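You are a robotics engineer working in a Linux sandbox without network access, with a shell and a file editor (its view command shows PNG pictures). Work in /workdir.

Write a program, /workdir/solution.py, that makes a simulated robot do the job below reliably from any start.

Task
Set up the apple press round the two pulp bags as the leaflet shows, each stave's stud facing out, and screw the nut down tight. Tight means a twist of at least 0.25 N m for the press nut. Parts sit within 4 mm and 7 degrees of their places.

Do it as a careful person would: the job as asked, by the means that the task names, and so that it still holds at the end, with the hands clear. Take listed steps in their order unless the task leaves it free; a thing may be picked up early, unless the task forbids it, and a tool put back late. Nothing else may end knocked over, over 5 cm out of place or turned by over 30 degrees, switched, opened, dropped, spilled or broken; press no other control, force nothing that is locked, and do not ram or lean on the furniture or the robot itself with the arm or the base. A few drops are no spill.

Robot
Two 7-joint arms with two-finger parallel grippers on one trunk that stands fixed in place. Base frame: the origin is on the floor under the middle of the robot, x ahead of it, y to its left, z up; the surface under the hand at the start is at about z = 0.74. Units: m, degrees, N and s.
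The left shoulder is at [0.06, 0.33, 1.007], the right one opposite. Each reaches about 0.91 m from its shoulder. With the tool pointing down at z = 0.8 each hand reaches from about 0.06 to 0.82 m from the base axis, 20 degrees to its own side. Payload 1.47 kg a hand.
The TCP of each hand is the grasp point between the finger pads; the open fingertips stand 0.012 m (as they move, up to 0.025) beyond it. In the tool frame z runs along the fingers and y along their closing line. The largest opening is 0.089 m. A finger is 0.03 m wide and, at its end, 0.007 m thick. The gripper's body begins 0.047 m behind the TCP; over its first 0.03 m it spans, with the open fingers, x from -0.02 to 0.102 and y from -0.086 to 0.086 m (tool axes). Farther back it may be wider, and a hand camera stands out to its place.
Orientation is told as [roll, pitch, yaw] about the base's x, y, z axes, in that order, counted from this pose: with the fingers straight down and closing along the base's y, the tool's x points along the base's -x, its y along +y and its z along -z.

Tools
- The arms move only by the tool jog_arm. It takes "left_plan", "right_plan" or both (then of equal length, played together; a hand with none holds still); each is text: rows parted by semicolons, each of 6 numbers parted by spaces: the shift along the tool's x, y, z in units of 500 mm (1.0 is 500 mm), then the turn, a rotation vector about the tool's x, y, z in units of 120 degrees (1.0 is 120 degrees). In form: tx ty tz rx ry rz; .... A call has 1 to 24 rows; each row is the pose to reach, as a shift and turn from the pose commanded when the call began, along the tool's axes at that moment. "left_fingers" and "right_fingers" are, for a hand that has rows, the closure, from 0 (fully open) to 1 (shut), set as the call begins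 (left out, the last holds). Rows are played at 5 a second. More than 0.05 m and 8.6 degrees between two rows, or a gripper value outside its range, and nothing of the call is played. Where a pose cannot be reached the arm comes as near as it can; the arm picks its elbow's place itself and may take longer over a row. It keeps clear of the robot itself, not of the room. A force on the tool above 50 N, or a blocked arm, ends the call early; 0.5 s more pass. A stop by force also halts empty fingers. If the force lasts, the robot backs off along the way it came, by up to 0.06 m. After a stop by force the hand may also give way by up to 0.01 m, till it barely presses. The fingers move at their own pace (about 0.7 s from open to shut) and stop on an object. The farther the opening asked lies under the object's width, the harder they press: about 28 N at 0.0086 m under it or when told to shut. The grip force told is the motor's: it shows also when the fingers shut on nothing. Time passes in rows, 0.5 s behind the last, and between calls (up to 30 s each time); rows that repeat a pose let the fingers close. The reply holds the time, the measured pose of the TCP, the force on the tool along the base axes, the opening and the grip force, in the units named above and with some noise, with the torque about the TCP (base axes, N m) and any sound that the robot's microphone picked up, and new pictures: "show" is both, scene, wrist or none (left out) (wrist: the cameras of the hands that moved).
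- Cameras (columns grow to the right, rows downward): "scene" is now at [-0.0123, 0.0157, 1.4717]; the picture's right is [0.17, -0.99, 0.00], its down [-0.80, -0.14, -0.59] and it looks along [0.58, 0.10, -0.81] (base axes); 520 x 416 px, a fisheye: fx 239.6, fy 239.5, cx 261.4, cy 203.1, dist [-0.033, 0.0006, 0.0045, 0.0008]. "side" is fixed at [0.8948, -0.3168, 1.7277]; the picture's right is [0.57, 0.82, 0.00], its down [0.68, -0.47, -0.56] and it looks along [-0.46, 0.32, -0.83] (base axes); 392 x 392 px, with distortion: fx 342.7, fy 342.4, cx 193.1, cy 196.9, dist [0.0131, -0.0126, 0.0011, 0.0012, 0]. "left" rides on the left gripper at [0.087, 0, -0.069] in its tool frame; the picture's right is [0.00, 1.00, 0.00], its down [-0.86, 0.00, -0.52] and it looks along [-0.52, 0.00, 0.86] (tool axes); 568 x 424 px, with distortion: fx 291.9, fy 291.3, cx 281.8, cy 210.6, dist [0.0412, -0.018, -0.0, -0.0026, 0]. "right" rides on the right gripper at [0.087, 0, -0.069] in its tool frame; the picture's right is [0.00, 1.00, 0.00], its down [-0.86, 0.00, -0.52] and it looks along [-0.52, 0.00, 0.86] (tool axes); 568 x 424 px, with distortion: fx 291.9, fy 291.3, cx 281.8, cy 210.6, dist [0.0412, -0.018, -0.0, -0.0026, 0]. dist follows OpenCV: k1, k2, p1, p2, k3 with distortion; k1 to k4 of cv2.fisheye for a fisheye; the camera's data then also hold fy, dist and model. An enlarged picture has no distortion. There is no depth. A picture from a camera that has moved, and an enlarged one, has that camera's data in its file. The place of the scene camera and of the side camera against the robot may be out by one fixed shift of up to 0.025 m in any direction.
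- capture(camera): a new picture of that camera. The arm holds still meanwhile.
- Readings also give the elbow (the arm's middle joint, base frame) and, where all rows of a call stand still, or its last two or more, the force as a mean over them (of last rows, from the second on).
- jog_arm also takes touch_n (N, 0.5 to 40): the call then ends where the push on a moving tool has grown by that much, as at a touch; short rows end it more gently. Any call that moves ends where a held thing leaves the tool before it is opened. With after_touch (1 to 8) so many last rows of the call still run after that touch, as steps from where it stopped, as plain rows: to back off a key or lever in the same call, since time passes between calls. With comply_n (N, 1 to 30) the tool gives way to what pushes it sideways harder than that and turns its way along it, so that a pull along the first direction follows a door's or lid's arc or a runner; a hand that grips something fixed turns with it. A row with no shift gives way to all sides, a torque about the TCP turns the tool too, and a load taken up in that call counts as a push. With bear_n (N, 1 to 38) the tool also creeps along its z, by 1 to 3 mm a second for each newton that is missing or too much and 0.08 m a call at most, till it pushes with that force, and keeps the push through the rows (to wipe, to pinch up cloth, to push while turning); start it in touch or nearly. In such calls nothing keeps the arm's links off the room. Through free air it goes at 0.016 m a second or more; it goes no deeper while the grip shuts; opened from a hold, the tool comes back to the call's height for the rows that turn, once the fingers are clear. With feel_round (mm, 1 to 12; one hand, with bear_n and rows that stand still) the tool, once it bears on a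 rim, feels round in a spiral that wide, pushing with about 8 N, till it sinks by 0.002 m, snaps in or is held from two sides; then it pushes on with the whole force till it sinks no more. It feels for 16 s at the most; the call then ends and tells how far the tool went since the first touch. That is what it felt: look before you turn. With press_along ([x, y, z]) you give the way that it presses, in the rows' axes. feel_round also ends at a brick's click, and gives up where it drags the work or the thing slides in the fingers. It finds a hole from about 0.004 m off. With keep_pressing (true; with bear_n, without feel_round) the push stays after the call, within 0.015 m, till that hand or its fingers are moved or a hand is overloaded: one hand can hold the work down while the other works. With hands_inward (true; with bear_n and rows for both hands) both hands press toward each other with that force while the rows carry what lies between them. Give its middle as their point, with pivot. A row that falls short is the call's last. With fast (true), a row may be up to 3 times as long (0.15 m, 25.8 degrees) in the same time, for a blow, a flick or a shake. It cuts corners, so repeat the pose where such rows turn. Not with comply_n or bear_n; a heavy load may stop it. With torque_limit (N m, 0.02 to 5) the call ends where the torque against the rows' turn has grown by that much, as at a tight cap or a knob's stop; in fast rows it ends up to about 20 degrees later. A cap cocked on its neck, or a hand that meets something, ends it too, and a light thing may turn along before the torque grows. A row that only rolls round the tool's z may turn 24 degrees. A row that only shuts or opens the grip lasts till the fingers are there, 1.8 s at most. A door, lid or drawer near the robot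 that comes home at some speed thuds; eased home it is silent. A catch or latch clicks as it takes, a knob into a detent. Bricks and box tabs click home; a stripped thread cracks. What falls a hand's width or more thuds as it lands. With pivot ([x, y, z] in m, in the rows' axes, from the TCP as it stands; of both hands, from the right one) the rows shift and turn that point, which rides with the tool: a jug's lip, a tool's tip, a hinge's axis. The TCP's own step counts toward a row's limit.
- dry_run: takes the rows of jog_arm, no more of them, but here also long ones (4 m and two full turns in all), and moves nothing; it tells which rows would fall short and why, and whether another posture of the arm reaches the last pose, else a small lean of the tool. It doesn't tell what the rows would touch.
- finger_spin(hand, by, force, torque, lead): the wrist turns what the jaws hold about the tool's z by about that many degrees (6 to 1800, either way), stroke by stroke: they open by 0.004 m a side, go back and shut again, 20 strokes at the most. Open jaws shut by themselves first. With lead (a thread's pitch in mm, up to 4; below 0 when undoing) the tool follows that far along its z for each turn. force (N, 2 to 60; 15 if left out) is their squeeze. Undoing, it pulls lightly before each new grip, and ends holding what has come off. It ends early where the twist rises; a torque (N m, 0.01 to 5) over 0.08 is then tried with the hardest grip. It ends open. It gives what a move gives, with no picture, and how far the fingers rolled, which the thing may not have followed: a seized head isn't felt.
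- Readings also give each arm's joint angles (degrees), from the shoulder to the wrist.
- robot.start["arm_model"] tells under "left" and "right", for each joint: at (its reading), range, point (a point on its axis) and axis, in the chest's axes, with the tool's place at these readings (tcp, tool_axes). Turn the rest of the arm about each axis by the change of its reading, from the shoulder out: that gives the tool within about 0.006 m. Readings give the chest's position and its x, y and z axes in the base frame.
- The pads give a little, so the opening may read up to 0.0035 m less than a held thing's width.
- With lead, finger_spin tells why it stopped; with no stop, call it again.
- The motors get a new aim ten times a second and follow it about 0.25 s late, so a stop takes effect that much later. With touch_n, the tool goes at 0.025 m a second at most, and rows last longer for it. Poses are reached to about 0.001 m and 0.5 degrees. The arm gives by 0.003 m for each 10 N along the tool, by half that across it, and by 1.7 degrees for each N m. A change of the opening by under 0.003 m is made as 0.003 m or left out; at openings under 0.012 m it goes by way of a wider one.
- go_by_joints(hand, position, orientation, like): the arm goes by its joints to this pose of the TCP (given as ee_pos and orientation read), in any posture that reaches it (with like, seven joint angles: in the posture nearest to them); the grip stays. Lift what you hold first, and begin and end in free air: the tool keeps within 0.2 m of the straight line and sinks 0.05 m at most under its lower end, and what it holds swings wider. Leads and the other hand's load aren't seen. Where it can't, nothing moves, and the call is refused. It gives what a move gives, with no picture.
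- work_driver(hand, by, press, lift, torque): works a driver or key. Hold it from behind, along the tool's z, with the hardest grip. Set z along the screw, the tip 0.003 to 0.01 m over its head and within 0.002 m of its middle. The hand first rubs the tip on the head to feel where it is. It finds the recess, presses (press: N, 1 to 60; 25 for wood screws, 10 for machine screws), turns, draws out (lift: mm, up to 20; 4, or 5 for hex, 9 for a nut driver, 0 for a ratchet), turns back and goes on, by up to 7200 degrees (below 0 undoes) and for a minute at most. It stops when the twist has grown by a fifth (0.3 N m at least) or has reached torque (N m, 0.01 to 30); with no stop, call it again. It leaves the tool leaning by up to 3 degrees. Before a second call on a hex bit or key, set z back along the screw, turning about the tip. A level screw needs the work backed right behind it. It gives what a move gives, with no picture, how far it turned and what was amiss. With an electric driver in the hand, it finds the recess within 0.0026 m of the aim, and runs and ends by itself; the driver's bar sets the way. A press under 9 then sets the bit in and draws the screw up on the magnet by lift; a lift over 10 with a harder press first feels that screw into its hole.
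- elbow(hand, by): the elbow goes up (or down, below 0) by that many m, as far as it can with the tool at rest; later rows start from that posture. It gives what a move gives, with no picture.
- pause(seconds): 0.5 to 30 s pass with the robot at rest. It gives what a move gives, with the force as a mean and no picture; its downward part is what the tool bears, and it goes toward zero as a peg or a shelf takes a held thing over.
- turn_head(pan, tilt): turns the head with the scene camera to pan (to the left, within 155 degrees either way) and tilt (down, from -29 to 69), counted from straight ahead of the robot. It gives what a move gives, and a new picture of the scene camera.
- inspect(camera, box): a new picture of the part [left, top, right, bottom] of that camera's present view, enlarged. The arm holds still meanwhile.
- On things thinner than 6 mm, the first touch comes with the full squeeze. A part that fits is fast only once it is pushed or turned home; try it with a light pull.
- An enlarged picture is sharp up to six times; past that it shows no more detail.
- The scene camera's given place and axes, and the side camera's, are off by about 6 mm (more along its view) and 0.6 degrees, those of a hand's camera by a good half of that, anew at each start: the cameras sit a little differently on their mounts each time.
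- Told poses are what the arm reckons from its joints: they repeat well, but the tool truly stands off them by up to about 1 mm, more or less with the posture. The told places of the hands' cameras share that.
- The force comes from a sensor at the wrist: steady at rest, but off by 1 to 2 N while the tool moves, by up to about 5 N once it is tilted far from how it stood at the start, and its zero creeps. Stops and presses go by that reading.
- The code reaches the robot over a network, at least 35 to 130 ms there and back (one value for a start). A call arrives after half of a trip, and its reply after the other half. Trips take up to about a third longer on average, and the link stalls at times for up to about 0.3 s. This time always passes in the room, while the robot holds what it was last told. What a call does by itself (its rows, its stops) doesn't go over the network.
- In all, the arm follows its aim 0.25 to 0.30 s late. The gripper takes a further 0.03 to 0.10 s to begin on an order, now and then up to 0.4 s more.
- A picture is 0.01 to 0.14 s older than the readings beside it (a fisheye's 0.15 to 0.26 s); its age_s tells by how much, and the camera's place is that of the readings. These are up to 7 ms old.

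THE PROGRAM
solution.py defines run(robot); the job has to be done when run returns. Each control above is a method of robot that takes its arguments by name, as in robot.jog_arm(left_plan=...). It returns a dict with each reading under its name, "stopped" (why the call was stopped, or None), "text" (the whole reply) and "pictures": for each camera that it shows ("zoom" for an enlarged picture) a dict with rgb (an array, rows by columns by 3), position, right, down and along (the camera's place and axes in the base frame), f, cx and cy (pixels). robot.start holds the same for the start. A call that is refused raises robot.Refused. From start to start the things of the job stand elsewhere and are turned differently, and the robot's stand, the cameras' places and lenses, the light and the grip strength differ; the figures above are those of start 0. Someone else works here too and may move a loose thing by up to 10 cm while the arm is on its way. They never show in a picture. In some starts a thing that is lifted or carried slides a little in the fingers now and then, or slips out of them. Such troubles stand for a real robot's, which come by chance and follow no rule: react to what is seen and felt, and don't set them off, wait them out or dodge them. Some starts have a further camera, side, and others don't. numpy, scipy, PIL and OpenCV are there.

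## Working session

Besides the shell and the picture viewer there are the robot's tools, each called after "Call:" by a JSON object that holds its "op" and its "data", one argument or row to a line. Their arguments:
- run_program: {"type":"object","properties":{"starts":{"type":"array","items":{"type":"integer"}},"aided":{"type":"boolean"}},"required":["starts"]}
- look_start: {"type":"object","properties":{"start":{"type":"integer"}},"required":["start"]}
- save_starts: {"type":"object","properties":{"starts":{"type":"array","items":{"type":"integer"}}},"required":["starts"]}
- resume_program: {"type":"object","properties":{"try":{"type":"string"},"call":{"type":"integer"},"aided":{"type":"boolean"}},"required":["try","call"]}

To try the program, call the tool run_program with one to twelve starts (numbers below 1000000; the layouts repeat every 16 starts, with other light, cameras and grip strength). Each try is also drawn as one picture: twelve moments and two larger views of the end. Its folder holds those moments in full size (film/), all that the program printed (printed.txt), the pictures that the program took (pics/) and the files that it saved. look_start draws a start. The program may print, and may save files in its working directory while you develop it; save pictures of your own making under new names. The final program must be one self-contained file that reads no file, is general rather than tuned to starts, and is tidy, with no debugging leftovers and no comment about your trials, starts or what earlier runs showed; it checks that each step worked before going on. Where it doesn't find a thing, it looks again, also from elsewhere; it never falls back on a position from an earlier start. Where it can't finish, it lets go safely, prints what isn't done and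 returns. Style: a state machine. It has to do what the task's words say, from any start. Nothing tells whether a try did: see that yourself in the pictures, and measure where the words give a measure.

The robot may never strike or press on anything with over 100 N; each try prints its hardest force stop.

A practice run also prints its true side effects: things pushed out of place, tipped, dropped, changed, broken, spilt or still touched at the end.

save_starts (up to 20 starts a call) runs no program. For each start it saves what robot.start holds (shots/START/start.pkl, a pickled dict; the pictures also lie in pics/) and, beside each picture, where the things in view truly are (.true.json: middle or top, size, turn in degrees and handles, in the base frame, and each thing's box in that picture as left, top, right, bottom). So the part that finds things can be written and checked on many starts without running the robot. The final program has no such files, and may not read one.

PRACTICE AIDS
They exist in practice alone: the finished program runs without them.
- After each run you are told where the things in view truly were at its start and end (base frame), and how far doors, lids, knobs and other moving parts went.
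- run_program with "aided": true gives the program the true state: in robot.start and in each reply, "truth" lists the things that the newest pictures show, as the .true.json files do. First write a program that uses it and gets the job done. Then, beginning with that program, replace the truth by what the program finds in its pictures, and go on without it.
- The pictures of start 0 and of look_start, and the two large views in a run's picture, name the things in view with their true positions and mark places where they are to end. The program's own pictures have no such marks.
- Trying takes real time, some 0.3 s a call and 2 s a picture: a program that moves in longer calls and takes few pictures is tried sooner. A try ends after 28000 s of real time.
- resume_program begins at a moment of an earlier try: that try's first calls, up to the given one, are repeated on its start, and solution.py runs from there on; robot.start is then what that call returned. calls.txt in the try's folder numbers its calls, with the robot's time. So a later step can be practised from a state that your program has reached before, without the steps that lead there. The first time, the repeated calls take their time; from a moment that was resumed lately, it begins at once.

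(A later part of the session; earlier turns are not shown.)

View /workdir/tmp/a.png

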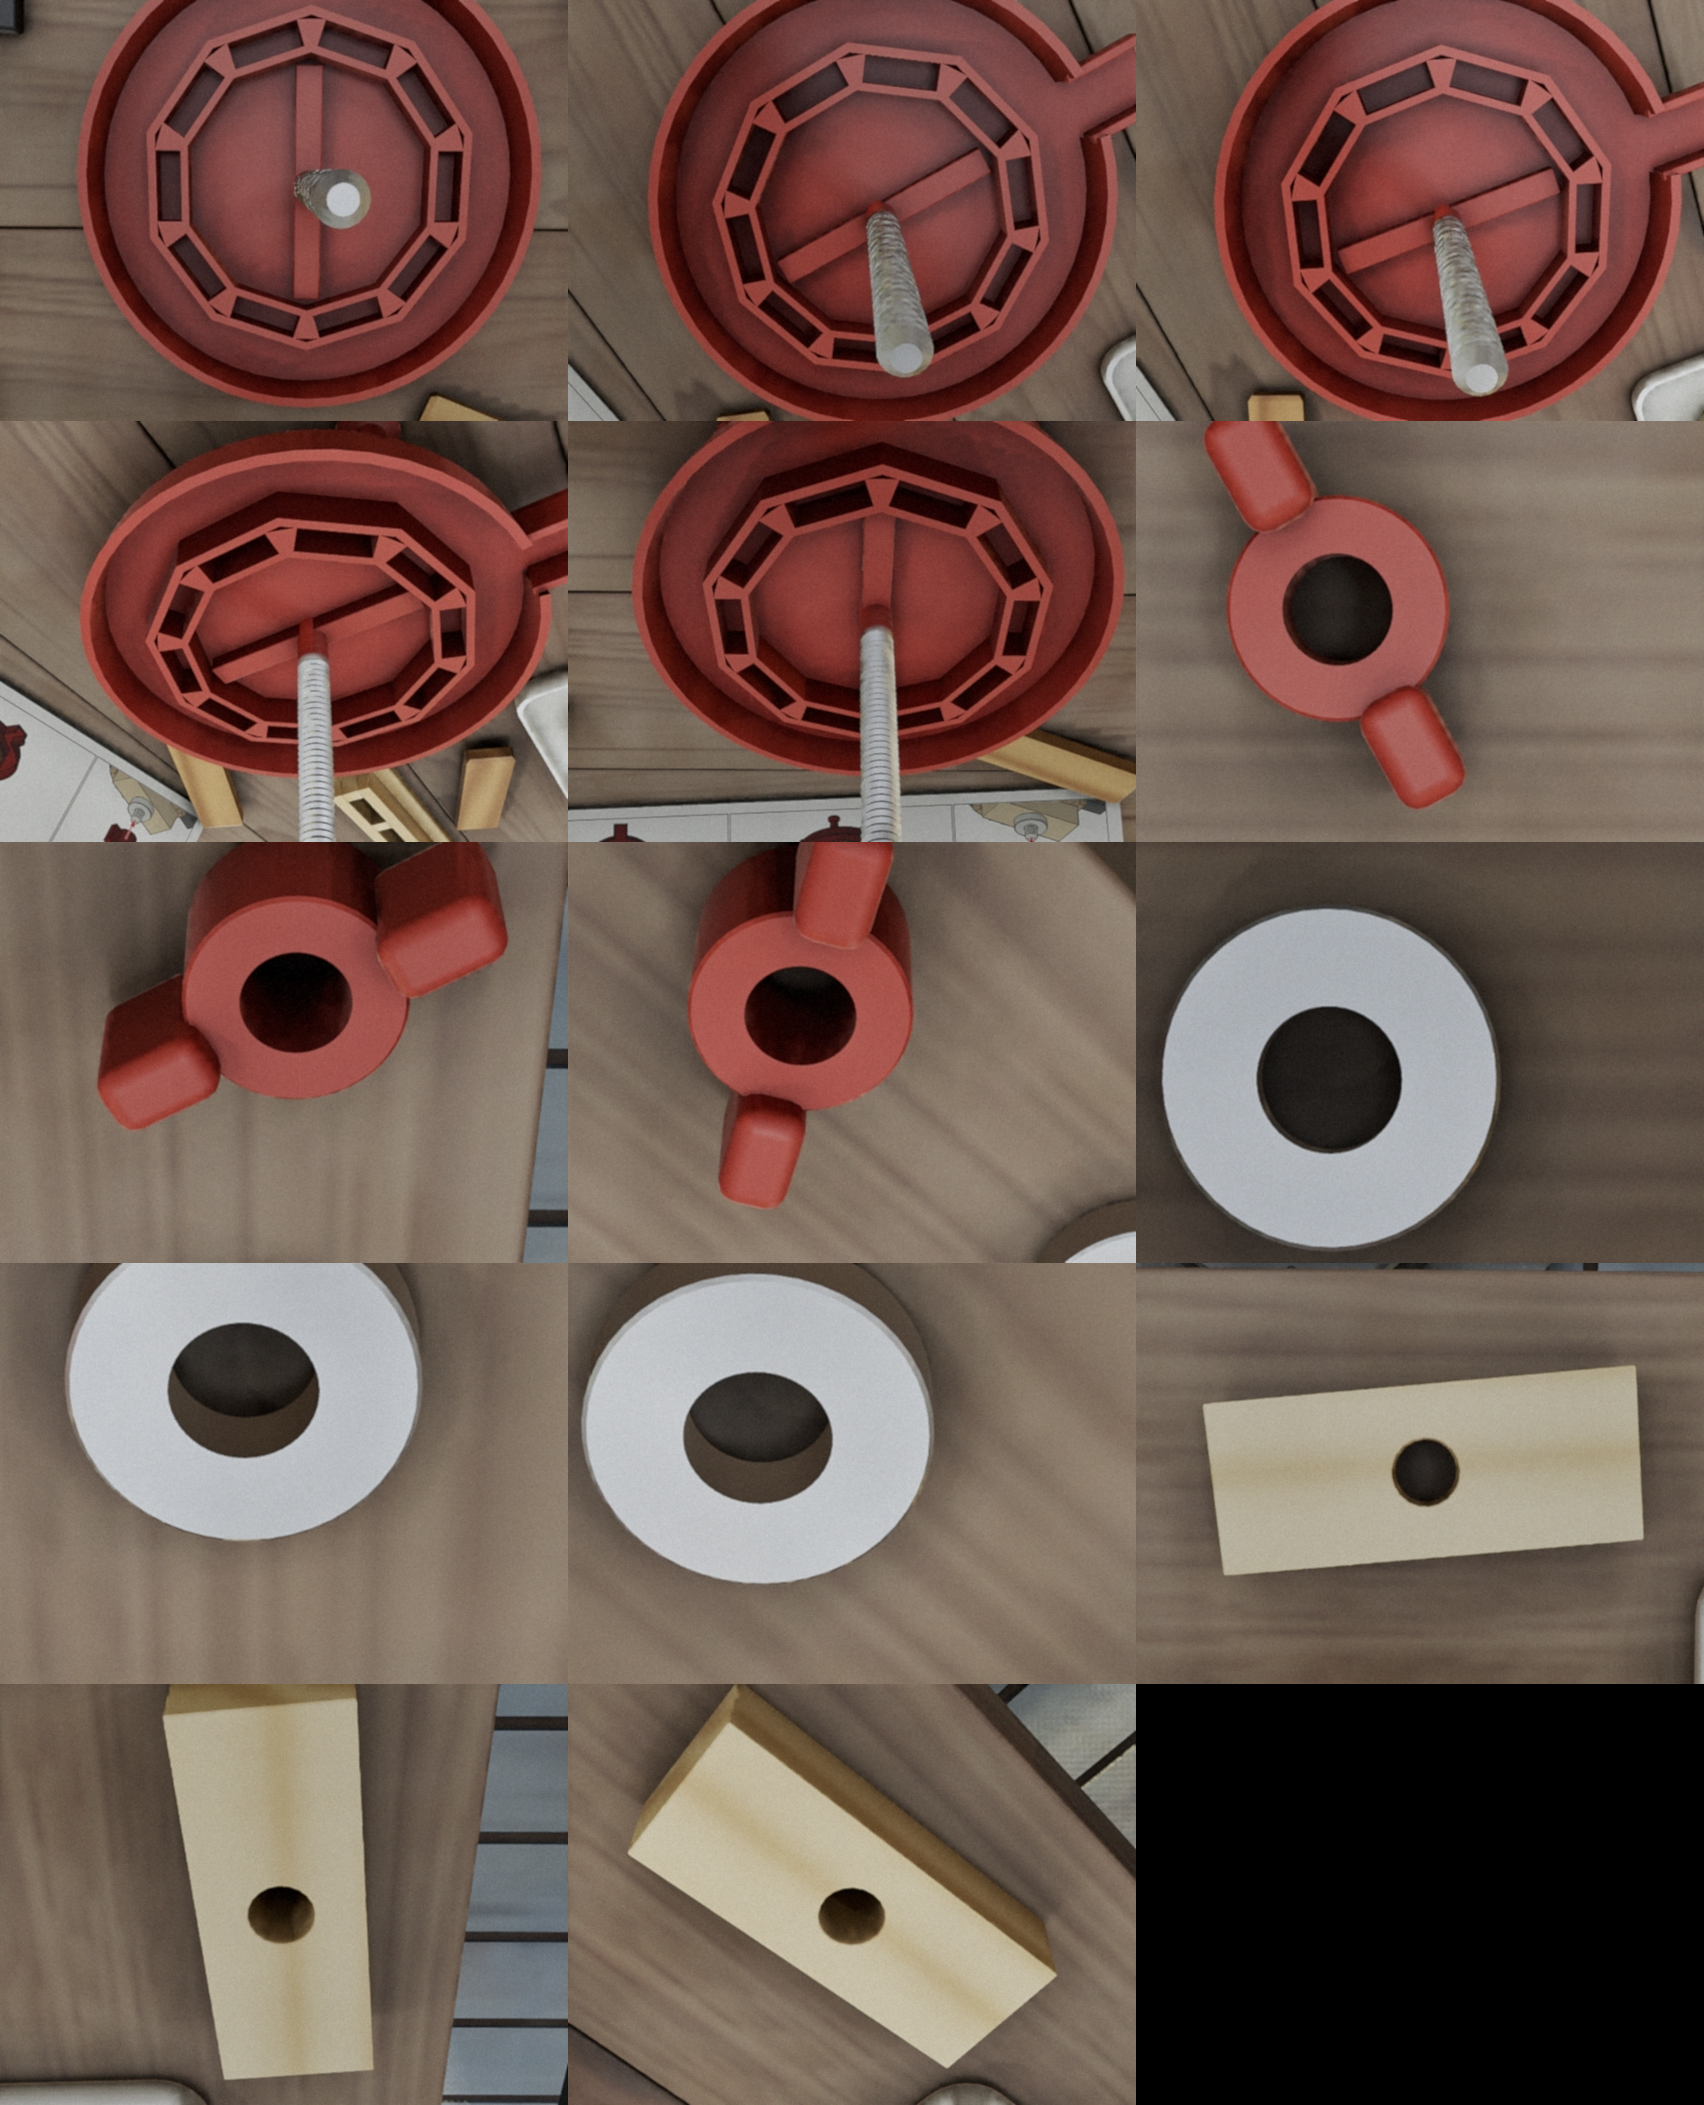

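View /workdir/tmp/b.png

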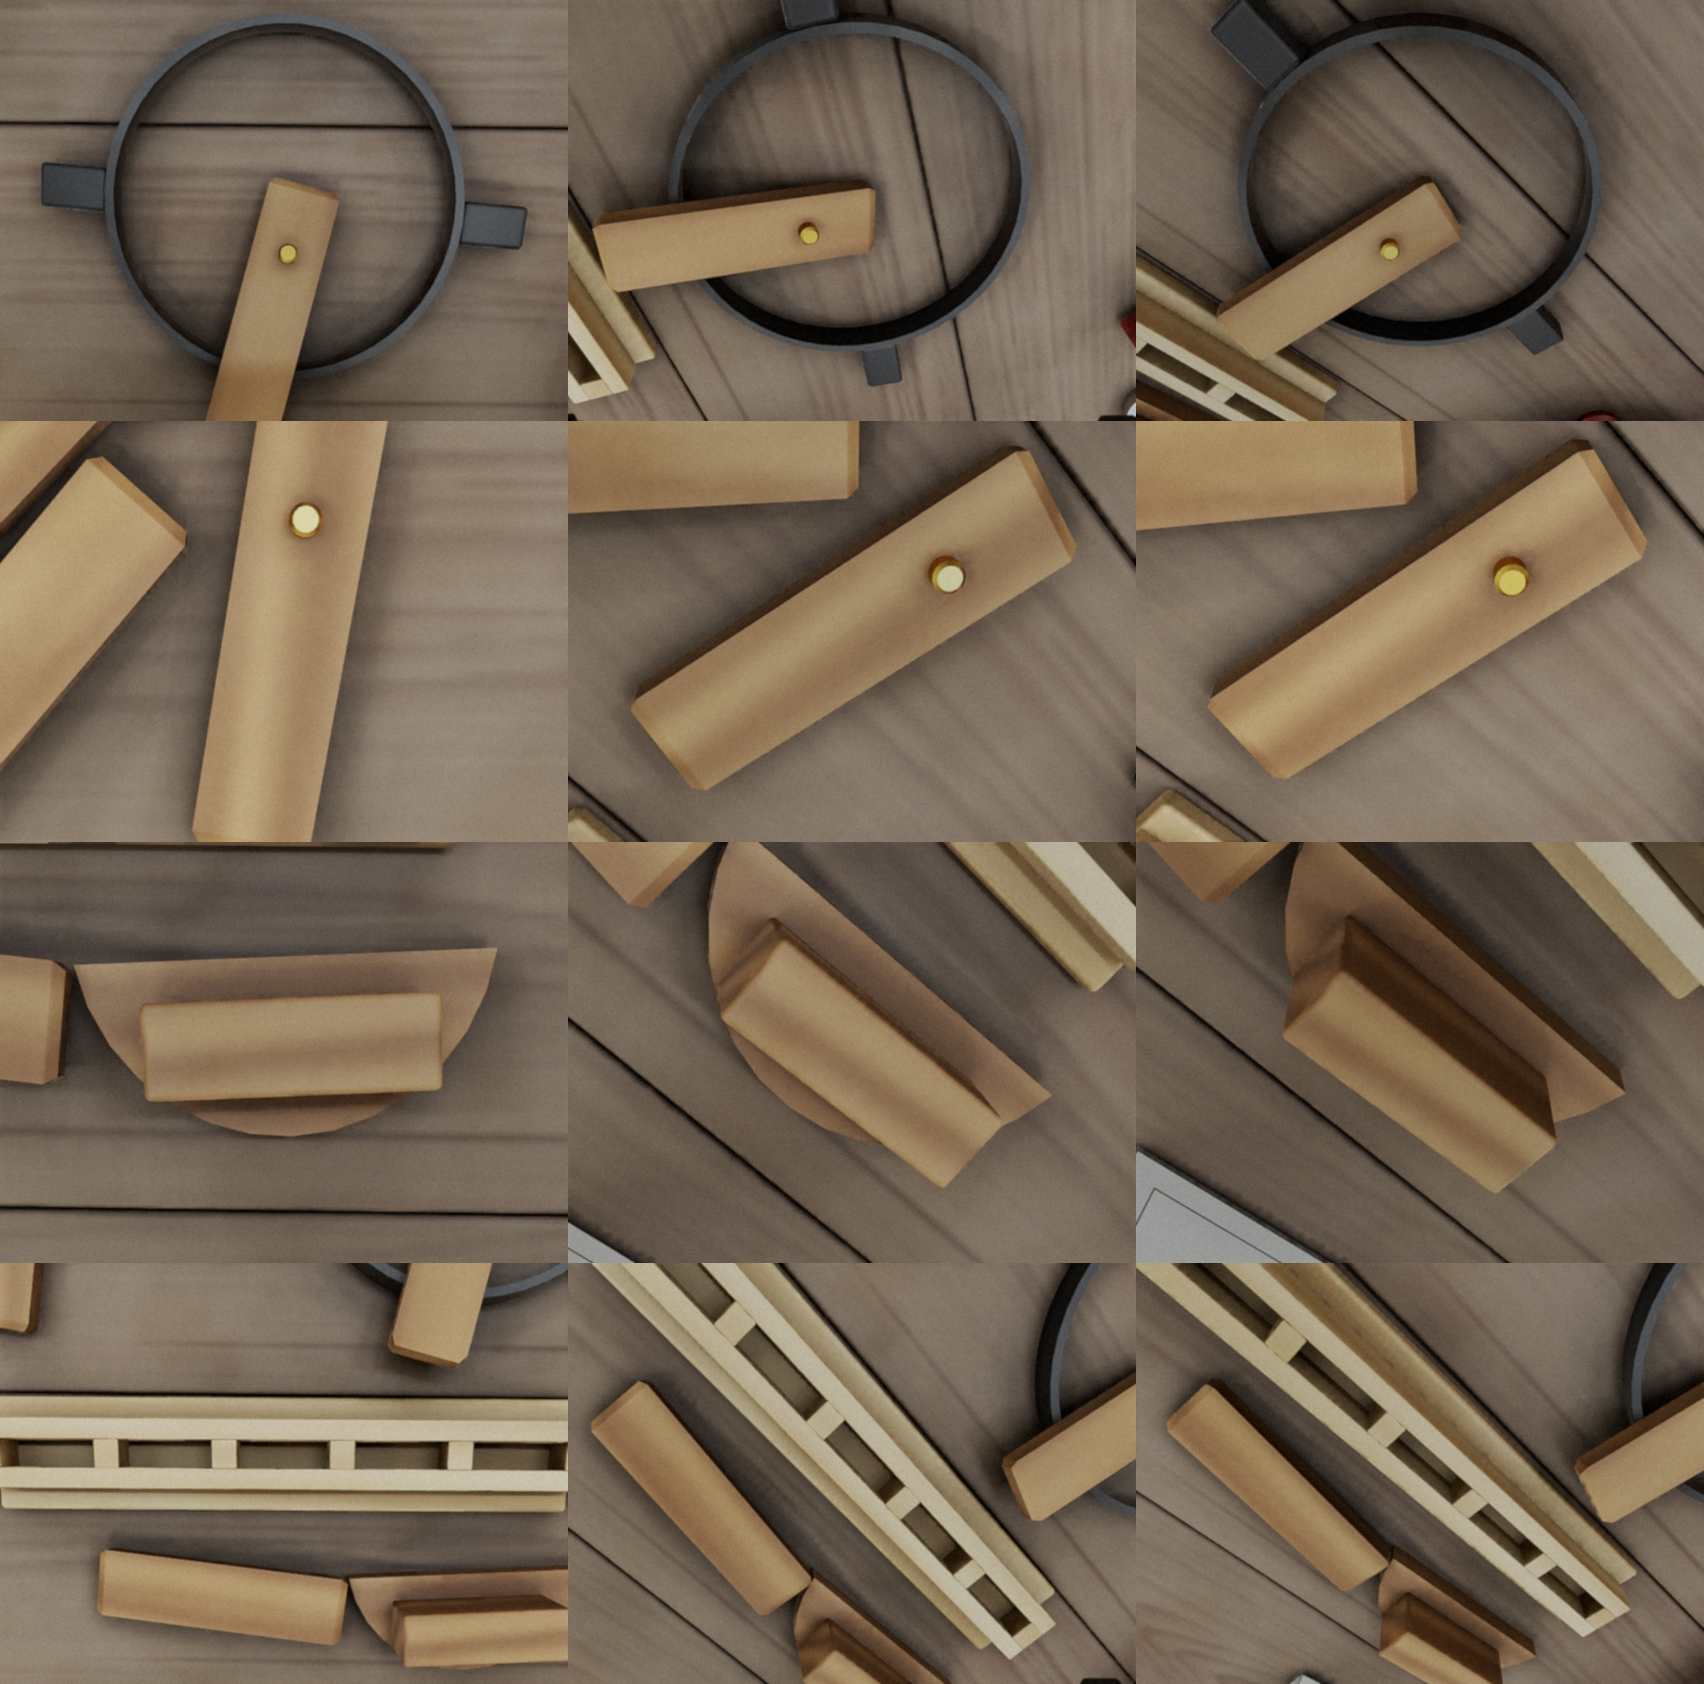

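View /workdir/tmp/c.png

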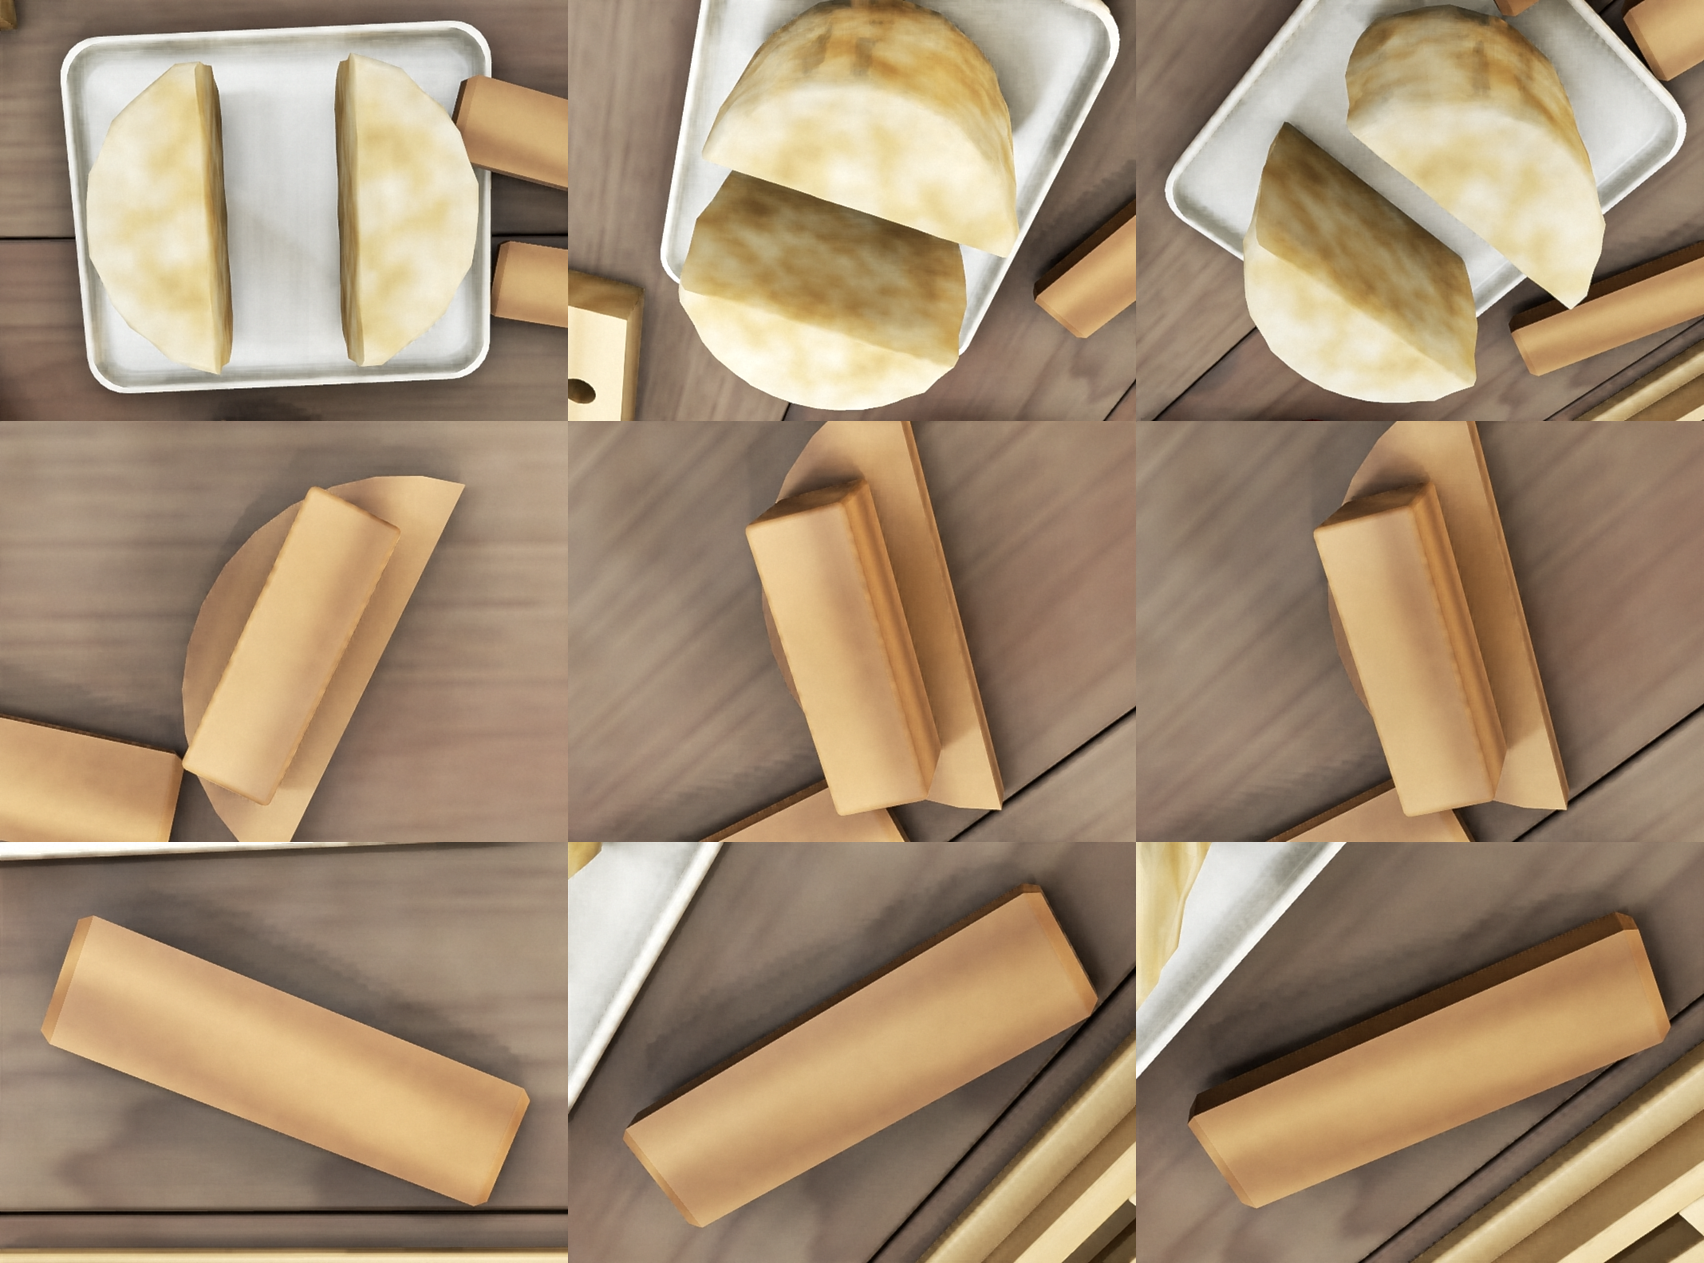

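```bash
cd /workdir; grep -E "^GO|out of reach|right_joint angles|right_orient|allow" runs/004_start0/printed.txt | cut -c1-220 | head -40; python3 - <<'E'
import pickle, numpy as np
np.set_printoptions(precision=4,suppress=True,linewidth=200)
from scipy.spatial.transform import Rotation as Rot
for s in range(16):
    d=pickle.load(open(f'/workdir/shots/{s}/start.pkl','rb'))
    print(s,d['left_joint angles'],d['right_joint angles'],d['left_ee_pos'],d['right_ee_pos'],d['left_orientation'],d['chest position'],d['head pan, tilt'],list(d['pictures']), d['pictures']['left']['f'],d['pictures']['right']['f'],d['pictures']['scene']['f'],d['pictures']['left']['rgb'].shape)
    if s<2:
      for side in ('left','right'):
        m=d['arm_model'][side]
        P=np.array(m['point']);A=np.array(m['axis']);tcp=np.array(m['tcp']);ax=np.array(m['tool_axes'])
        for j in range(7):
            R=Rot.from_rotvec(A[j]*np.radians(-m['at'][j])).as_matrix()
            P[j+1:]=(P[j+1:]-P[j])@R.T+P[j]; A[j+1:]=A[j+1:]@R.T; tcp=R@(tcp-P[j])+P[j]; ax=ax@R.T
        if s==0: print(side);print(np.hstack([P,A]));print(tcp,ax)
E
```

```text
GO [0.5462 0.04   1.0153] None 0.011810589910979866 t: 3.4
right_orientation: [-0.1, 18.3, -0.1]
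right_joint angles: [30.3, 54.5, 9.5, 25.0, 3.4, 115.6, -142.0]
right hand out of reach, approached as far as the arm can: row 4 (row 4: the arm is stretched; short by 0.013 m and 2.0 degrees)
right joints allow a turn about the tool's z of: [320.0, -30.0]
GO [0.5112 0.012  1.0187] None 0.03233436401656839 t: 9.8
right_orientation: [0.9, 8.4, 68.7]
right_joint angles: [6.6, 76.8, 118.9, 62.4, -89.2, 129.8, -175.4]
right hand out of reach, approached as far as the arm can: row 2 (row 2: joint 7 at its end (1 is at the shoulder); short by 0.004 m and 7.0 degrees)
right joints allow a turn about the tool's z of: [350.0, 0.0]
GO [ 0.397  -0.223   0.9176] None 0.010068306147605285 t: 61.8
right_orientation: [3.5, -5.4, 73.9]
right_joint angles: [-50.9, 117.9, 129.9, 134.2, -80.4, 131.5, -175.6]
right hand out of reach, approached as far as the arm can: row 11 (row 11: joint 2, 7 at its end (1 is at the shoulder); short by 0.006 m and 9.0 degrees)
right joints allow a turn about the tool's z of: [360.0, 0.0]
GO [ 0.426  -0.411   0.9176] None 0.030266358722158448 t: 71.9
right_orientation: [6.2, 3.8, 48.3]
right_joint angles: [-62.0, 117.7, 135.5, 121.2, -86.3, 145.2, -175.7]
right hand out of reach, approached as far as the arm can: row 7 (row 7: joint 2, 7 at its end (1 is at the shoulder); short by 0.004 m and 5.0 degrees)
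right joints allow a turn about the tool's z of: [350.0, 0.0]
GO [ 0.3998 -0.4002  0.9176] None 0.01686916084876872 t: 74.5
right_orientation: [2.0, -4.6, 45.3]
right_joint angles: [-79.1, 117.5, 130.2, 135.0, -81.1, 132.2, -175.1]
right hand out of reach, approached as far as the arm can: row 2 (row 2: joint 2, 7 at its end (1 is at the shoulder); short by 0.017 m and 5.0 degrees)
right joints allow a turn about the tool's z of: [360.0, 0.0]
GO [ 0.6597 -0.177   0.9263] None 0.006893408788291905 t: 79.2
right_orientation: [0.5, 19.6, 0.8]
right_joint angles: [1.3, 75.2, 96.5, 20.5, -81.7, 123.9, -154.3]
right hand out of reach, approached as far as the arm can: row 8 (row 8: the arm is stretched; short by 0.005 m and 1.0 degrees)
right joints allow a turn about the tool's z of: [330.0, -20.0]
GO [ 0.607  -0.214   0.9306] None 0.0317307243038166 t: 83.6
right_orientation: [6.2, 5.5, 43.4]
right_joint angles: [-26.9, 88.6, 116.8, 73.0, -89.5, 121.1, -174.7]
right hand out of reach, approached as far as the arm can: row 7 (row 7: joint 7 at its end (1 is at the shoulder); short by 0.006 m and 10.0 degrees)
right joints allow a turn about the tool's z of: [350.0, 0.0]
GO [ 0.54   -0.297   0.9296] None 0.03099929914387658 t: 93.5
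right_orientation: [6.3, 4.3, 47.9]
right_joint angles: [-45.4, 97.1, 122.1, 96.5, -86.4, 126.6, -175.3]
right hand out of reach, approached as far as the arm can: row 7 (row 7: joint 7 at its end (1 is at the shoulder); short by 0.004 m and 5.0 degrees)
right joints allow a turn about the tool's z of: [350.0, 0.0]
0 [39.4, -32.4, -20.8, 128.1, -11.1, 82.8, -156.9] [28.5, 4.2, 8.0, 89.7, -0.6, 86.1, -143.4] [0.3794, 0.2651, 1.0659] [0.4612, -0.0375, 1.1028] [0.0, 0.0, 0.0] [0.0001, 0.0001, 1.0069] [9.9, 54.1] ['scene', 'right', 'left', 'side'] 291.9 291.9 239.6 (424, 568, 3)
left
[[ 0.06    0.33    0.      0.      0.     -1.    ]
 [ 0.06    0.33    0.      0.      1.      0.    ]
 [ 0.06    0.33    0.293  -0.0001 -0.     -1.    ]
 [ 0.1125  0.33    0.2931  0.      1.     -0.    ]
 [ 0.035   0.33    0.6356  0.     -0.     -1.    ]
 [ 0.035   0.33    0.6356 -0.      1.      0.    ]
 [-0.0409  0.33    0.7327 -0.      0.     -1.    ]]
[-0.0408  0.33    0.8825] [[-1. -0.  0.]
 [ 0. -1. -0.]
 [ 0. -0.  1.]]
right
[[ 0.06   -0.33    0.      0.      0.      1.    ]
 [ 0.06   -0.33    0.     -0.      1.      0.    ]
 [ 0.06   -0.33    0.293   0.0001  0.      1.    ]
 [ 0.1126 -0.33    0.293  -0.0001  1.     -0.    ]
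 [ 0.0351 -0.33    0.6354 -0.0001  0.      1.    ]
 [ 0.0351 -0.33    0.6354 -0.0001  1.     -0.    ]
 [-0.041  -0.33    0.7324 -0.0001 -0.      1.    ]]
[-0.041  -0.3301  0.8822] [[-1.     -0.0001 -0.0001]
 [ 0.0001 -1.     -0.    ]
 [-0.0001 -0.      1.    ]]
1 [40.4, -10.6, -12.8, 116.6, -2.4, 73.7, -151.5] [80.2, -31.1, -48.4, 124.7, -23.2, 78.1, -138.7] [0.4415, 0.1402, 1.0359] [0.4185, -0.1987, 1.0288] [0.0, 0.0, 0.0] [0.0001, -0.0002, 1.007] [-24.9, 64.6] ['scene', 'right', 'left', 'side'] 291.9 291.9 239.6 (424, 568, 3)
2 [50.5, -27.2, -30.1, 114.0, -13.3, 90.1, -156.8] [4.3, 19.5, 31.5, 83.5, -10.2, 79.8, -144.0] [0.4121, 0.2702, 1.117] [0.5507, -0.052, 1.0365] [0.1, 0.0, -0.1] [-0.0, 0.0001, 1.007] [10.7, 50.4] ['scene', 'right', 'left', 'side'] 291.9 291.9 239.6 (424, 568, 3)
3 [61.1, -23.5, -22.3, 117.8, -8.7, 84.2, -138.7] [80.4, -32.6, -47.4, 122.7, -23.7, 81.4, -138.3] [0.3687, 0.1313, 1.0896] [0.4158, -0.2036, 1.0457] [0.0, 0.1, -0.1] [-0.0001, 0.0, 1.007] [3.2, 59.5] ['scene', 'right', 'left', 'side'] 291.9 291.9 239.6 (424, 568, 3)
4 [67.4, -43.5, -36.5, 122.7, -24.4, 94.3, -142.8] [36.4, -7.1, -7.0, 110.4, -0.9, 76.7, -150.4] [0.3706, 0.2763, 1.0975] [0.448, -0.1159, 1.054] [0.1, -0.1, -0.1] [-0.0001, -0.0, 1.0069] [8.2, 62.6] ['scene', 'right', 'left', 'side'] 291.9 291.9 239.6 (424, 568, 3)
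5 [-63.6, -20.8, 28.7, 109.5, 9.8, 89.0, 143.3] [44.2, 4.0, 4.6, 91.7, -0.3, 84.4, -131.2] [0.4001, 0.5039, 1.1202] [0.3892, 0.0427, 1.092] [-0.1, 0.1, 0.0] [-0.0, -0.0002, 1.0072] [12.5, 59.8] ['scene', 'right', 'left', 'side'] 291.9 291.9 239.6 (424, 568, 3)
6 [-77.0, -24.1, 46.1, 116.7, 17.5, 80.9, 143.6] [44.4, 4.2, 4.0, 87.0, -0.3, 88.8, -131.6] [0.4344, 0.4708, 1.0617] [0.3894, 0.0381, 1.1183] [-0.1, -0.1, 0.0] [-0.0001, -0.0001, 1.007] [12.5, 59.4] ['scene', 'right', 'left', 'side'] 291.9 291.9 239.6 (424, 568, 3)
7 [78.1, -33.5, -45.4, 122.2, -23.3, 83.3, -139.3] [42.4, -13.0, -3.9, 108.6, -0.9, 84.3, -141.4] [0.4113, 0.2123, 1.0556] [0.384, -0.0784, 1.1015] [0.0, 0.0, 0.0] [-0.0001, 0.0002, 1.0071] [-0.5, 51.0] ['scene', 'right', 'left', 'side'] 291.9 291.9 239.6 (424, 568, 3)
8 [83.0, -43.5, -45.4, 120.8, -29.4, 92.6, -134.7] [55.5, -20.0, -17.5, 119.0, -6.0, 80.2, -140.0] [0.395, 0.2405, 1.0806] [0.3749, -0.115, 1.0702] [0.1, 0.0, 0.0] [-0.0001, 0.0, 1.007] [-5.1, 59.4] ['scene', 'right', 'left', 'side'] 291.9 291.9 239.6 (424, 568, 3)
9 [59.2, -33.7, -22.2, 121.0, -12.2, 90.6, -139.7] [50.9, -19.9, -13.6, 115.9, -4.6, 83.5, -141.3] [0.344, 0.1869, 1.1104] [0.3725, -0.1174, 1.0914] [0.0, -0.1, -0.1] [0.0, -0.0001, 1.0069] [-9.3, 49.6] ['scene', 'right', 'left', 'side'] 291.9 291.9 239.6 (424, 568, 3)
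10 [76.2, -42.8, -40.1, 117.6, -26.2, 96.9, -139.0] [44.9, -14.3, -6.6, 112.0, -1.6, 82.2, -141.2] [0.3824, 0.2606, 1.1128] [0.3824, -0.0849, 1.0873] [0.0, 0.0, -0.1] [-0.0002, -0.0001, 1.0071] [3.5, 60.2] ['scene', 'right', 'left', 'side'] 291.9 291.9 239.6 (424, 568, 3)
11 [78.4, -34.2, -44.3, 118.8, -23.2, 87.4, -139.3] [26.6, -4.0, 4.2, 111.1, 0.3, 72.9, -149.3] [0.4091, 0.217, 1.0795] [0.4528, -0.0949, 1.0296] [0.0, -0.1, 0.0] [-0.0, 0.0001, 1.0071] [-9.9, 47.4] ['scene', 'right', 'left', 'side'] 291.9 291.9 239.6 (424, 568, 3)
12 [-82.8, -30.6, 64.0, 112.9, 27.5, 82.6, 153.7] [13.2, 3.5, 14.9, 103.8, -1.0, 72.7, -151.6] [0.4874, 0.3507, 1.0479] [0.499, -0.0999, 1.022] [0.0, 0.0, -0.1] [0.0002, 0.0003, 1.007] [-4.6, 61.7] ['scene', 'right', 'left', 'side'] 291.9 291.9 239.6 (424, 568, 3)
13 [82.1, -50.4, -43.0, 122.4, -32.1, 97.7, -133.3] [55.3, -19.9, -17.3, 117.8, -5.8, 81.3, -140.0] [0.3777, 0.2673, 1.0877] [0.3749, -0.1144, 1.0773] [0.0, -0.1, 0.0] [-0.0001, 0.0, 1.0071] [12.5, 59.9] ['scene', 'right', 'left', 'side'] 291.9 291.9 239.6 (424, 568, 3)
14 [-40.4, -37.3, 22.5, 127.7, 13.4, 87.6, 157.3] [35.5, -10.2, 3.8, 108.7, 0.7, 81.4, -140.8] [0.3628, 0.3706, 1.0832] [0.3875, -0.0578, 1.0837] [0.0, 0.0, 0.0] [-0.0, 0.0001, 1.0071] [16.9, 61.2] ['scene', 'right', 'left', 'side'] 291.9 291.9 239.6 (424, 568, 3)
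15 [37.9, -14.7, -0.7, 117.0, -0.2, 77.7, -142.8] [89.6, -45.2, -54.3, 121.7, -35.2, 89.0, -134.0] [0.3817, 0.0867, 1.06] [0.4252, -0.247, 1.0454] [0.0, 0.0, 0.0] [0.0001, 0.0002, 1.007] [-8.6, 53.9] ['scene', 'right', 'left', 'side'] 291.9 291.9 239.6 (424, 568, 3)
```

```bash
cd /workdir; cat > dev/tools.py <<'E'
import numpy as np, cv2, json, glob, os, pickle
from scipy.spatial.transform import Rotation as Rot
np.set_printoptions(precision=4,suppress=True,linewidth=200)
def load(png):
    d=json.load(open(png[:-4]+'.json'))
    d={k:(np.array(v) if isinstance(v,list) else v) for k,v in d.items()}
    d['rgb']=cv2.imread(png)[:,:,::-1].copy(); return d
class V:
    def __init__(s,pic,delta=np.zeros(6)):
        s.pic=pic; s.f=pic['f']; s.cx=pic['cx']; s.cy=pic['cy']; s.rgb=pic['rgb']
        if pic.get('model')=='radial':
            K=np.array([[s.f,0,s.cx],[0,pic['fy'],s.cy],[0,0,1]]);K2=K.copy();K2[1,1]=s.f
            s.rgb=cv2.undistort(s.rgb,K,pic['dist'],None,K2)
        s.set(delta)
    def set(s,delta):
        A=Rot.from_matrix(np.array([s.pic['right'],s.pic['down'],s.pic['along']]).T).as_matrix()
        s.pos=s.pic['position']+A@delta[:3]; s.A=A@Rot.from_rotvec(delta[3:]).as_matrix()
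    def proj(s,P):
        q=(np.asarray(P)-s.pos)@s.A
        return q[...,:2]/q[...,2:]*s.f+[s.cx,s.cy]
    def ray(s,uv):
        uv=np.asarray(uv,float); d=np.concatenate([(uv-[s.cx,s.cy])/s.f,np.ones(uv.shape[:-1]+(1,))],-1)@s.A.T
        return d/np.linalg.norm(d,axis=-1,keepdims=True)
    def onz(s,uv,z):
        d=s.ray(uv); return s.pos+d*((z-s.pos[2])/d[...,2:])
    def ortho(s,c,yaw,z,half,res):
        n=int(2*half/res); g=(np.arange(n)-n/2+.5)*res
        X,Y=np.meshgrid(g,-g); a=np.radians(yaw)
        P=np.stack([c[0]+X*np.cos(a)-Y*np.sin(a),c[1]+X*np.sin(a)+Y*np.cos(a),0*X+z],-1)
        uv=s.proj(P).astype(np.float32)
        return cv2.remap(s.rgb,uv[...,0],uv[...,1],cv2.INTER_LINEAR)
def tri(vs,uvs):
    M=np.zeros((3,3));b=np.zeros(3)
    for v,uv in zip(vs,uvs):
        d=v.ray(uv);Q=np.eye(3)-np.outer(d,d);M+=Q;b+=Q@v.pos
    P=np.linalg.solve(M,b); return P,np.array([np.linalg.norm(v.proj(P)-uv) for v,uv in zip(vs,uvs)])
def save(name,rgb): cv2.imwrite('/workdir/tmp/'+name+'.png',np.ascontiguousarray(rgb[:,:,::-1]))
def grid(ims,cols):
    h=max(i.shape[0] for i in ims); w=max(i.shape[1] for i in ims)
    M=np.zeros(((len(ims)+cols-1)//cols*h,cols*w,3),np.uint8)
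    for k,i in enumerate(ims): M[k//cols*h:k//cols*h+i.shape[0],k%cols*w:k%cols*w+i.shape[1]]=i
    return M
E
cat > tmp/ba.py <<'E'
import sys; sys.path.insert(0,'/workdir/dev')
from tools import *
from scipy.optimize import least_squares
out={}
for side in ('right','left'):
    fs=sorted(glob.glob(f'/workdir/runs/004_start0/pics/*_{side}.png'))
    vs=[V(load(f)) for f in fs]
    sift=cv2.SIFT_create(contrastThreshold=0.02)
    F=[sift.detectAndCompute(cv2.cvtColor(v.rgb,cv2.COLOR_RGB2GRAY),None) for v in vs]
    pairs=[]
    for i in range(len(vs)):
        for j in range(i):
            if np.linalg.norm(vs[i].pos-vs[j].pos)<0.03: continue
            m=cv2.BFMatcher().knnMatch(F[i][1],F[j][1],k=2)
            m=[a for a,b in m if a.distance<0.75*b.distance]
            if not m: continue
            a=np.array([F[i][0][x.queryIdx].pt for x in m]); b=np.array([F[j][0][x.trainIdx].pt for x in m])
            ok=(np.linalg.norm(vs[i].onz(a,.76)-vs[j].onz(b,.76),axis=1)<0.05)&(a[:,1]<290)&(b[:,1]<290)
            if ok.sum()>3: pairs.append((i,j,a[ok],b[ok]))
    def res(d,full=False):
        for v in vs: v.set(d)
        r=[];Z=[]
        for i,j,a,b in pairs:
            da,db=vs[i].ray(a),vs[j].ray(b); n=np.cross(da,db); nn=np.linalg.norm(n,axis=1); t=vs[j].pos-vs[i].pos
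            r.append(n@t/nn*1000)
            s=(np.cross(t,db)*n).sum(1)/nn**2; Z.append(vs[i].pos[2]+s*da[:,2])
        r=np.concatenate(r)
        return (r,np.concatenate(Z)) if full else r
    x=least_squares(res,np.zeros(6),loss='cauchy',f_scale=0.7,x_scale=[1e-3]*6).x
    r,Z=res(x,True); print(side,len(r),x*1000,np.median(abs(r)),np.median(abs(res(x*0))))
    h,e=np.histogram(Z[abs(r)<0.7],np.arange(0.73,0.83,0.002)); print([(round(float(a),3),int(b)) for a,b in zip(e,h) if b>8])
    out[side]=x
pickle.dump(out,open('/workdir/tmp/delta0.pkl','wb'))
E
python3 tmp/ba.py
```

```text
right 2470 [-0.2364  2.0247 -1.1875 -1.2423  3.0991 -5.958 ] 0.9803088336181889 1.5825905968521168
[(0.732, 13), (0.736, 22), (0.738, 27), (0.74, 41), (0.742, 33), (0.744, 24), (0.746, 51), (0.748, 53), (0.75, 42), (0.752, 48), (0.754, 33), (0.756, 46), (0.758, 50), (0.76, 51), (0.762, 64), (0.764, 35), (0.766, 64), (0.768, 24), (0.77, 14), (0.774, 17), (0.776, 10), (0.778, 11), (0.78, 18), (0.782, 15), (0.784, 21), (0.786, 17), (0.788, 33), (0.79, 46), (0.792, 21), (0.794, 9), (0.806, 11)]
left 691 [-0.7686 -3.9787  7.3052 -3.8488  4.9307  1.8725] 0.9536715174130623 1.620639098060509
[(0.738, 16), (0.74, 14), (0.742, 13), (0.744, 9), (0.746, 9), (0.748, 26), (0.75, 18), (0.752, 14), (0.754, 12), (0.756, 23), (0.764, 11), (0.766, 15), (0.79, 14), (0.792, 9)]
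```

```bash
cd /workdir; cat > tmp/m1.py <<'E'
import sys; sys.path.insert(0,'/workdir/dev')
from tools import *
D=pickle.load(open('/workdir/tmp/delta0.pkl','rb'))
fs=sorted(glob.glob('/workdir/runs/004_start0/pics/*zoom.png'))
for d in (np.zeros(6),D['right']):
    vs=[V(load(f),d) for f in fs]
    print('spindle',tri(vs[:3],[(342,199),(338,357),(347,378)]))
    print('v0',tri(vs[:5],[(311,6),(471,124),(472,163),(473,176),(314,44)]))
    print('v5',tri(vs[:4],[(306,348),(178,295),(162,276),(164,273)]))
    print('rib end',tri([vs[i] for i in (0,1,2,3)],[(318,297),(227,281),(211,273),(223,262)]))
    print('spout corner',tri([vs[i] for i in (1,2,3)],[(517,139),(534,177),(534,168)]))
    print('nut',tri(vs[5:8],[(201,188),(296,160),(233,173)]))
    print('nutwing',tri(vs[5:8],[(277,328),(155,236),(192,312)]))
    print('washer',tri(vs[8:11],[(193,238),(243,127),(190,174)]))
    print('bridge',tri(vs[11:14],[(290,209),(281,230),(284,231)]))
    print('stud',tri(vs[17:20],[(306,99),(382,157),(376,160)]))
print([v.f for v in vs])
E
python3 tmp/m1.py
```

```text
spindle (array([0.485 , 0.0502, 0.9423]), array([4.5178, 2.5131, 1.8326]))
v0 (array([0.4108, 0.0489, 0.7914]), array([4.6654, 9.9294, 4.8368, 5.7273, 5.5485]))
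v5 (array([0.5602, 0.0474, 0.7832]), array([ 6.6346,  6.7964,  4.429 , 13.9064]))
rib end (array([0.536 , 0.0546, 0.7815]), array([3.6396, 3.3221, 2.6484, 3.8565]))
spout corner (array([0.3909, 0.063 , 0.7876]), array([7.4099, 6.7324, 1.033 ]))
nut (array([ 0.2575, -0.0916,  0.7561]), array([9.8028, 7.4017, 3.086 ]))
nutwing (array([ 0.2764, -0.0815,  0.7584]), array([10.6358,  7.8159,  3.3995]))
washer (array([ 0.2636, -0.0104,  0.7451]), array([12.2435,  9.2216,  3.7217]))
bridge (array([0.2693, 0.1077, 0.7592]), array([5.9981, 3.7457, 2.2658]))
stud (array([ 0.4005, -0.3695,  0.752 ]), array([3.7198, 0.933 , 2.7672]))
spindle (array([0.4856, 0.0502, 0.9474]), array([0.3528, 0.1755, 0.4684]))
v0 (array([0.4115, 0.0495, 0.7934]), array([3.4066, 8.9124, 3.3894, 3.8799, 3.8993]))
v5 (array([0.5609, 0.0491, 0.7854]), array([ 4.2724,  7.9103,  5.2887, 13.3629]))
rib end (array([0.5367, 0.0562, 0.7836]), array([0.5923, 4.1926, 1.1512, 3.1133]))
spout corner (array([0.3908, 0.0645, 0.7883]), array([7.963 , 6.9313, 1.2887]))
nut (array([ 0.2583, -0.091 ,  0.759 ]), array([0.4354, 0.9421, 0.9774]))
nutwing (array([ 0.277 , -0.0808,  0.7613]), array([0.7877, 1.1164, 1.1029]))
washer (array([ 0.2644, -0.0098,  0.748 ]), array([0.9376, 0.8158, 0.3284]))
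bridge (array([0.27  , 0.1083, 0.7621]), array([0.3822, 0.4647, 0.5008]))
stud (array([ 0.4018, -0.3689,  0.7543]), array([0.7618, 0.8984, 0.4232]))
[718.2, 722.2, 718.2, 718.2, 722.2, 1836.7, 1838.8, 1836.7, 2416.2, 2462.6, 2462.6, 1054.2, 1054.2, 1045.6, 615.1, 614.9, 615.1, 1052.5, 1053.4, 1054.2, 1052.5, 1053.4, 1045.6, 612.2, 614.7, 615.1, 791.7, 796.6, 791.3, 1130.9, 1131.7, 1131.7, 1130.9, 1131.7, 1130.9]
```

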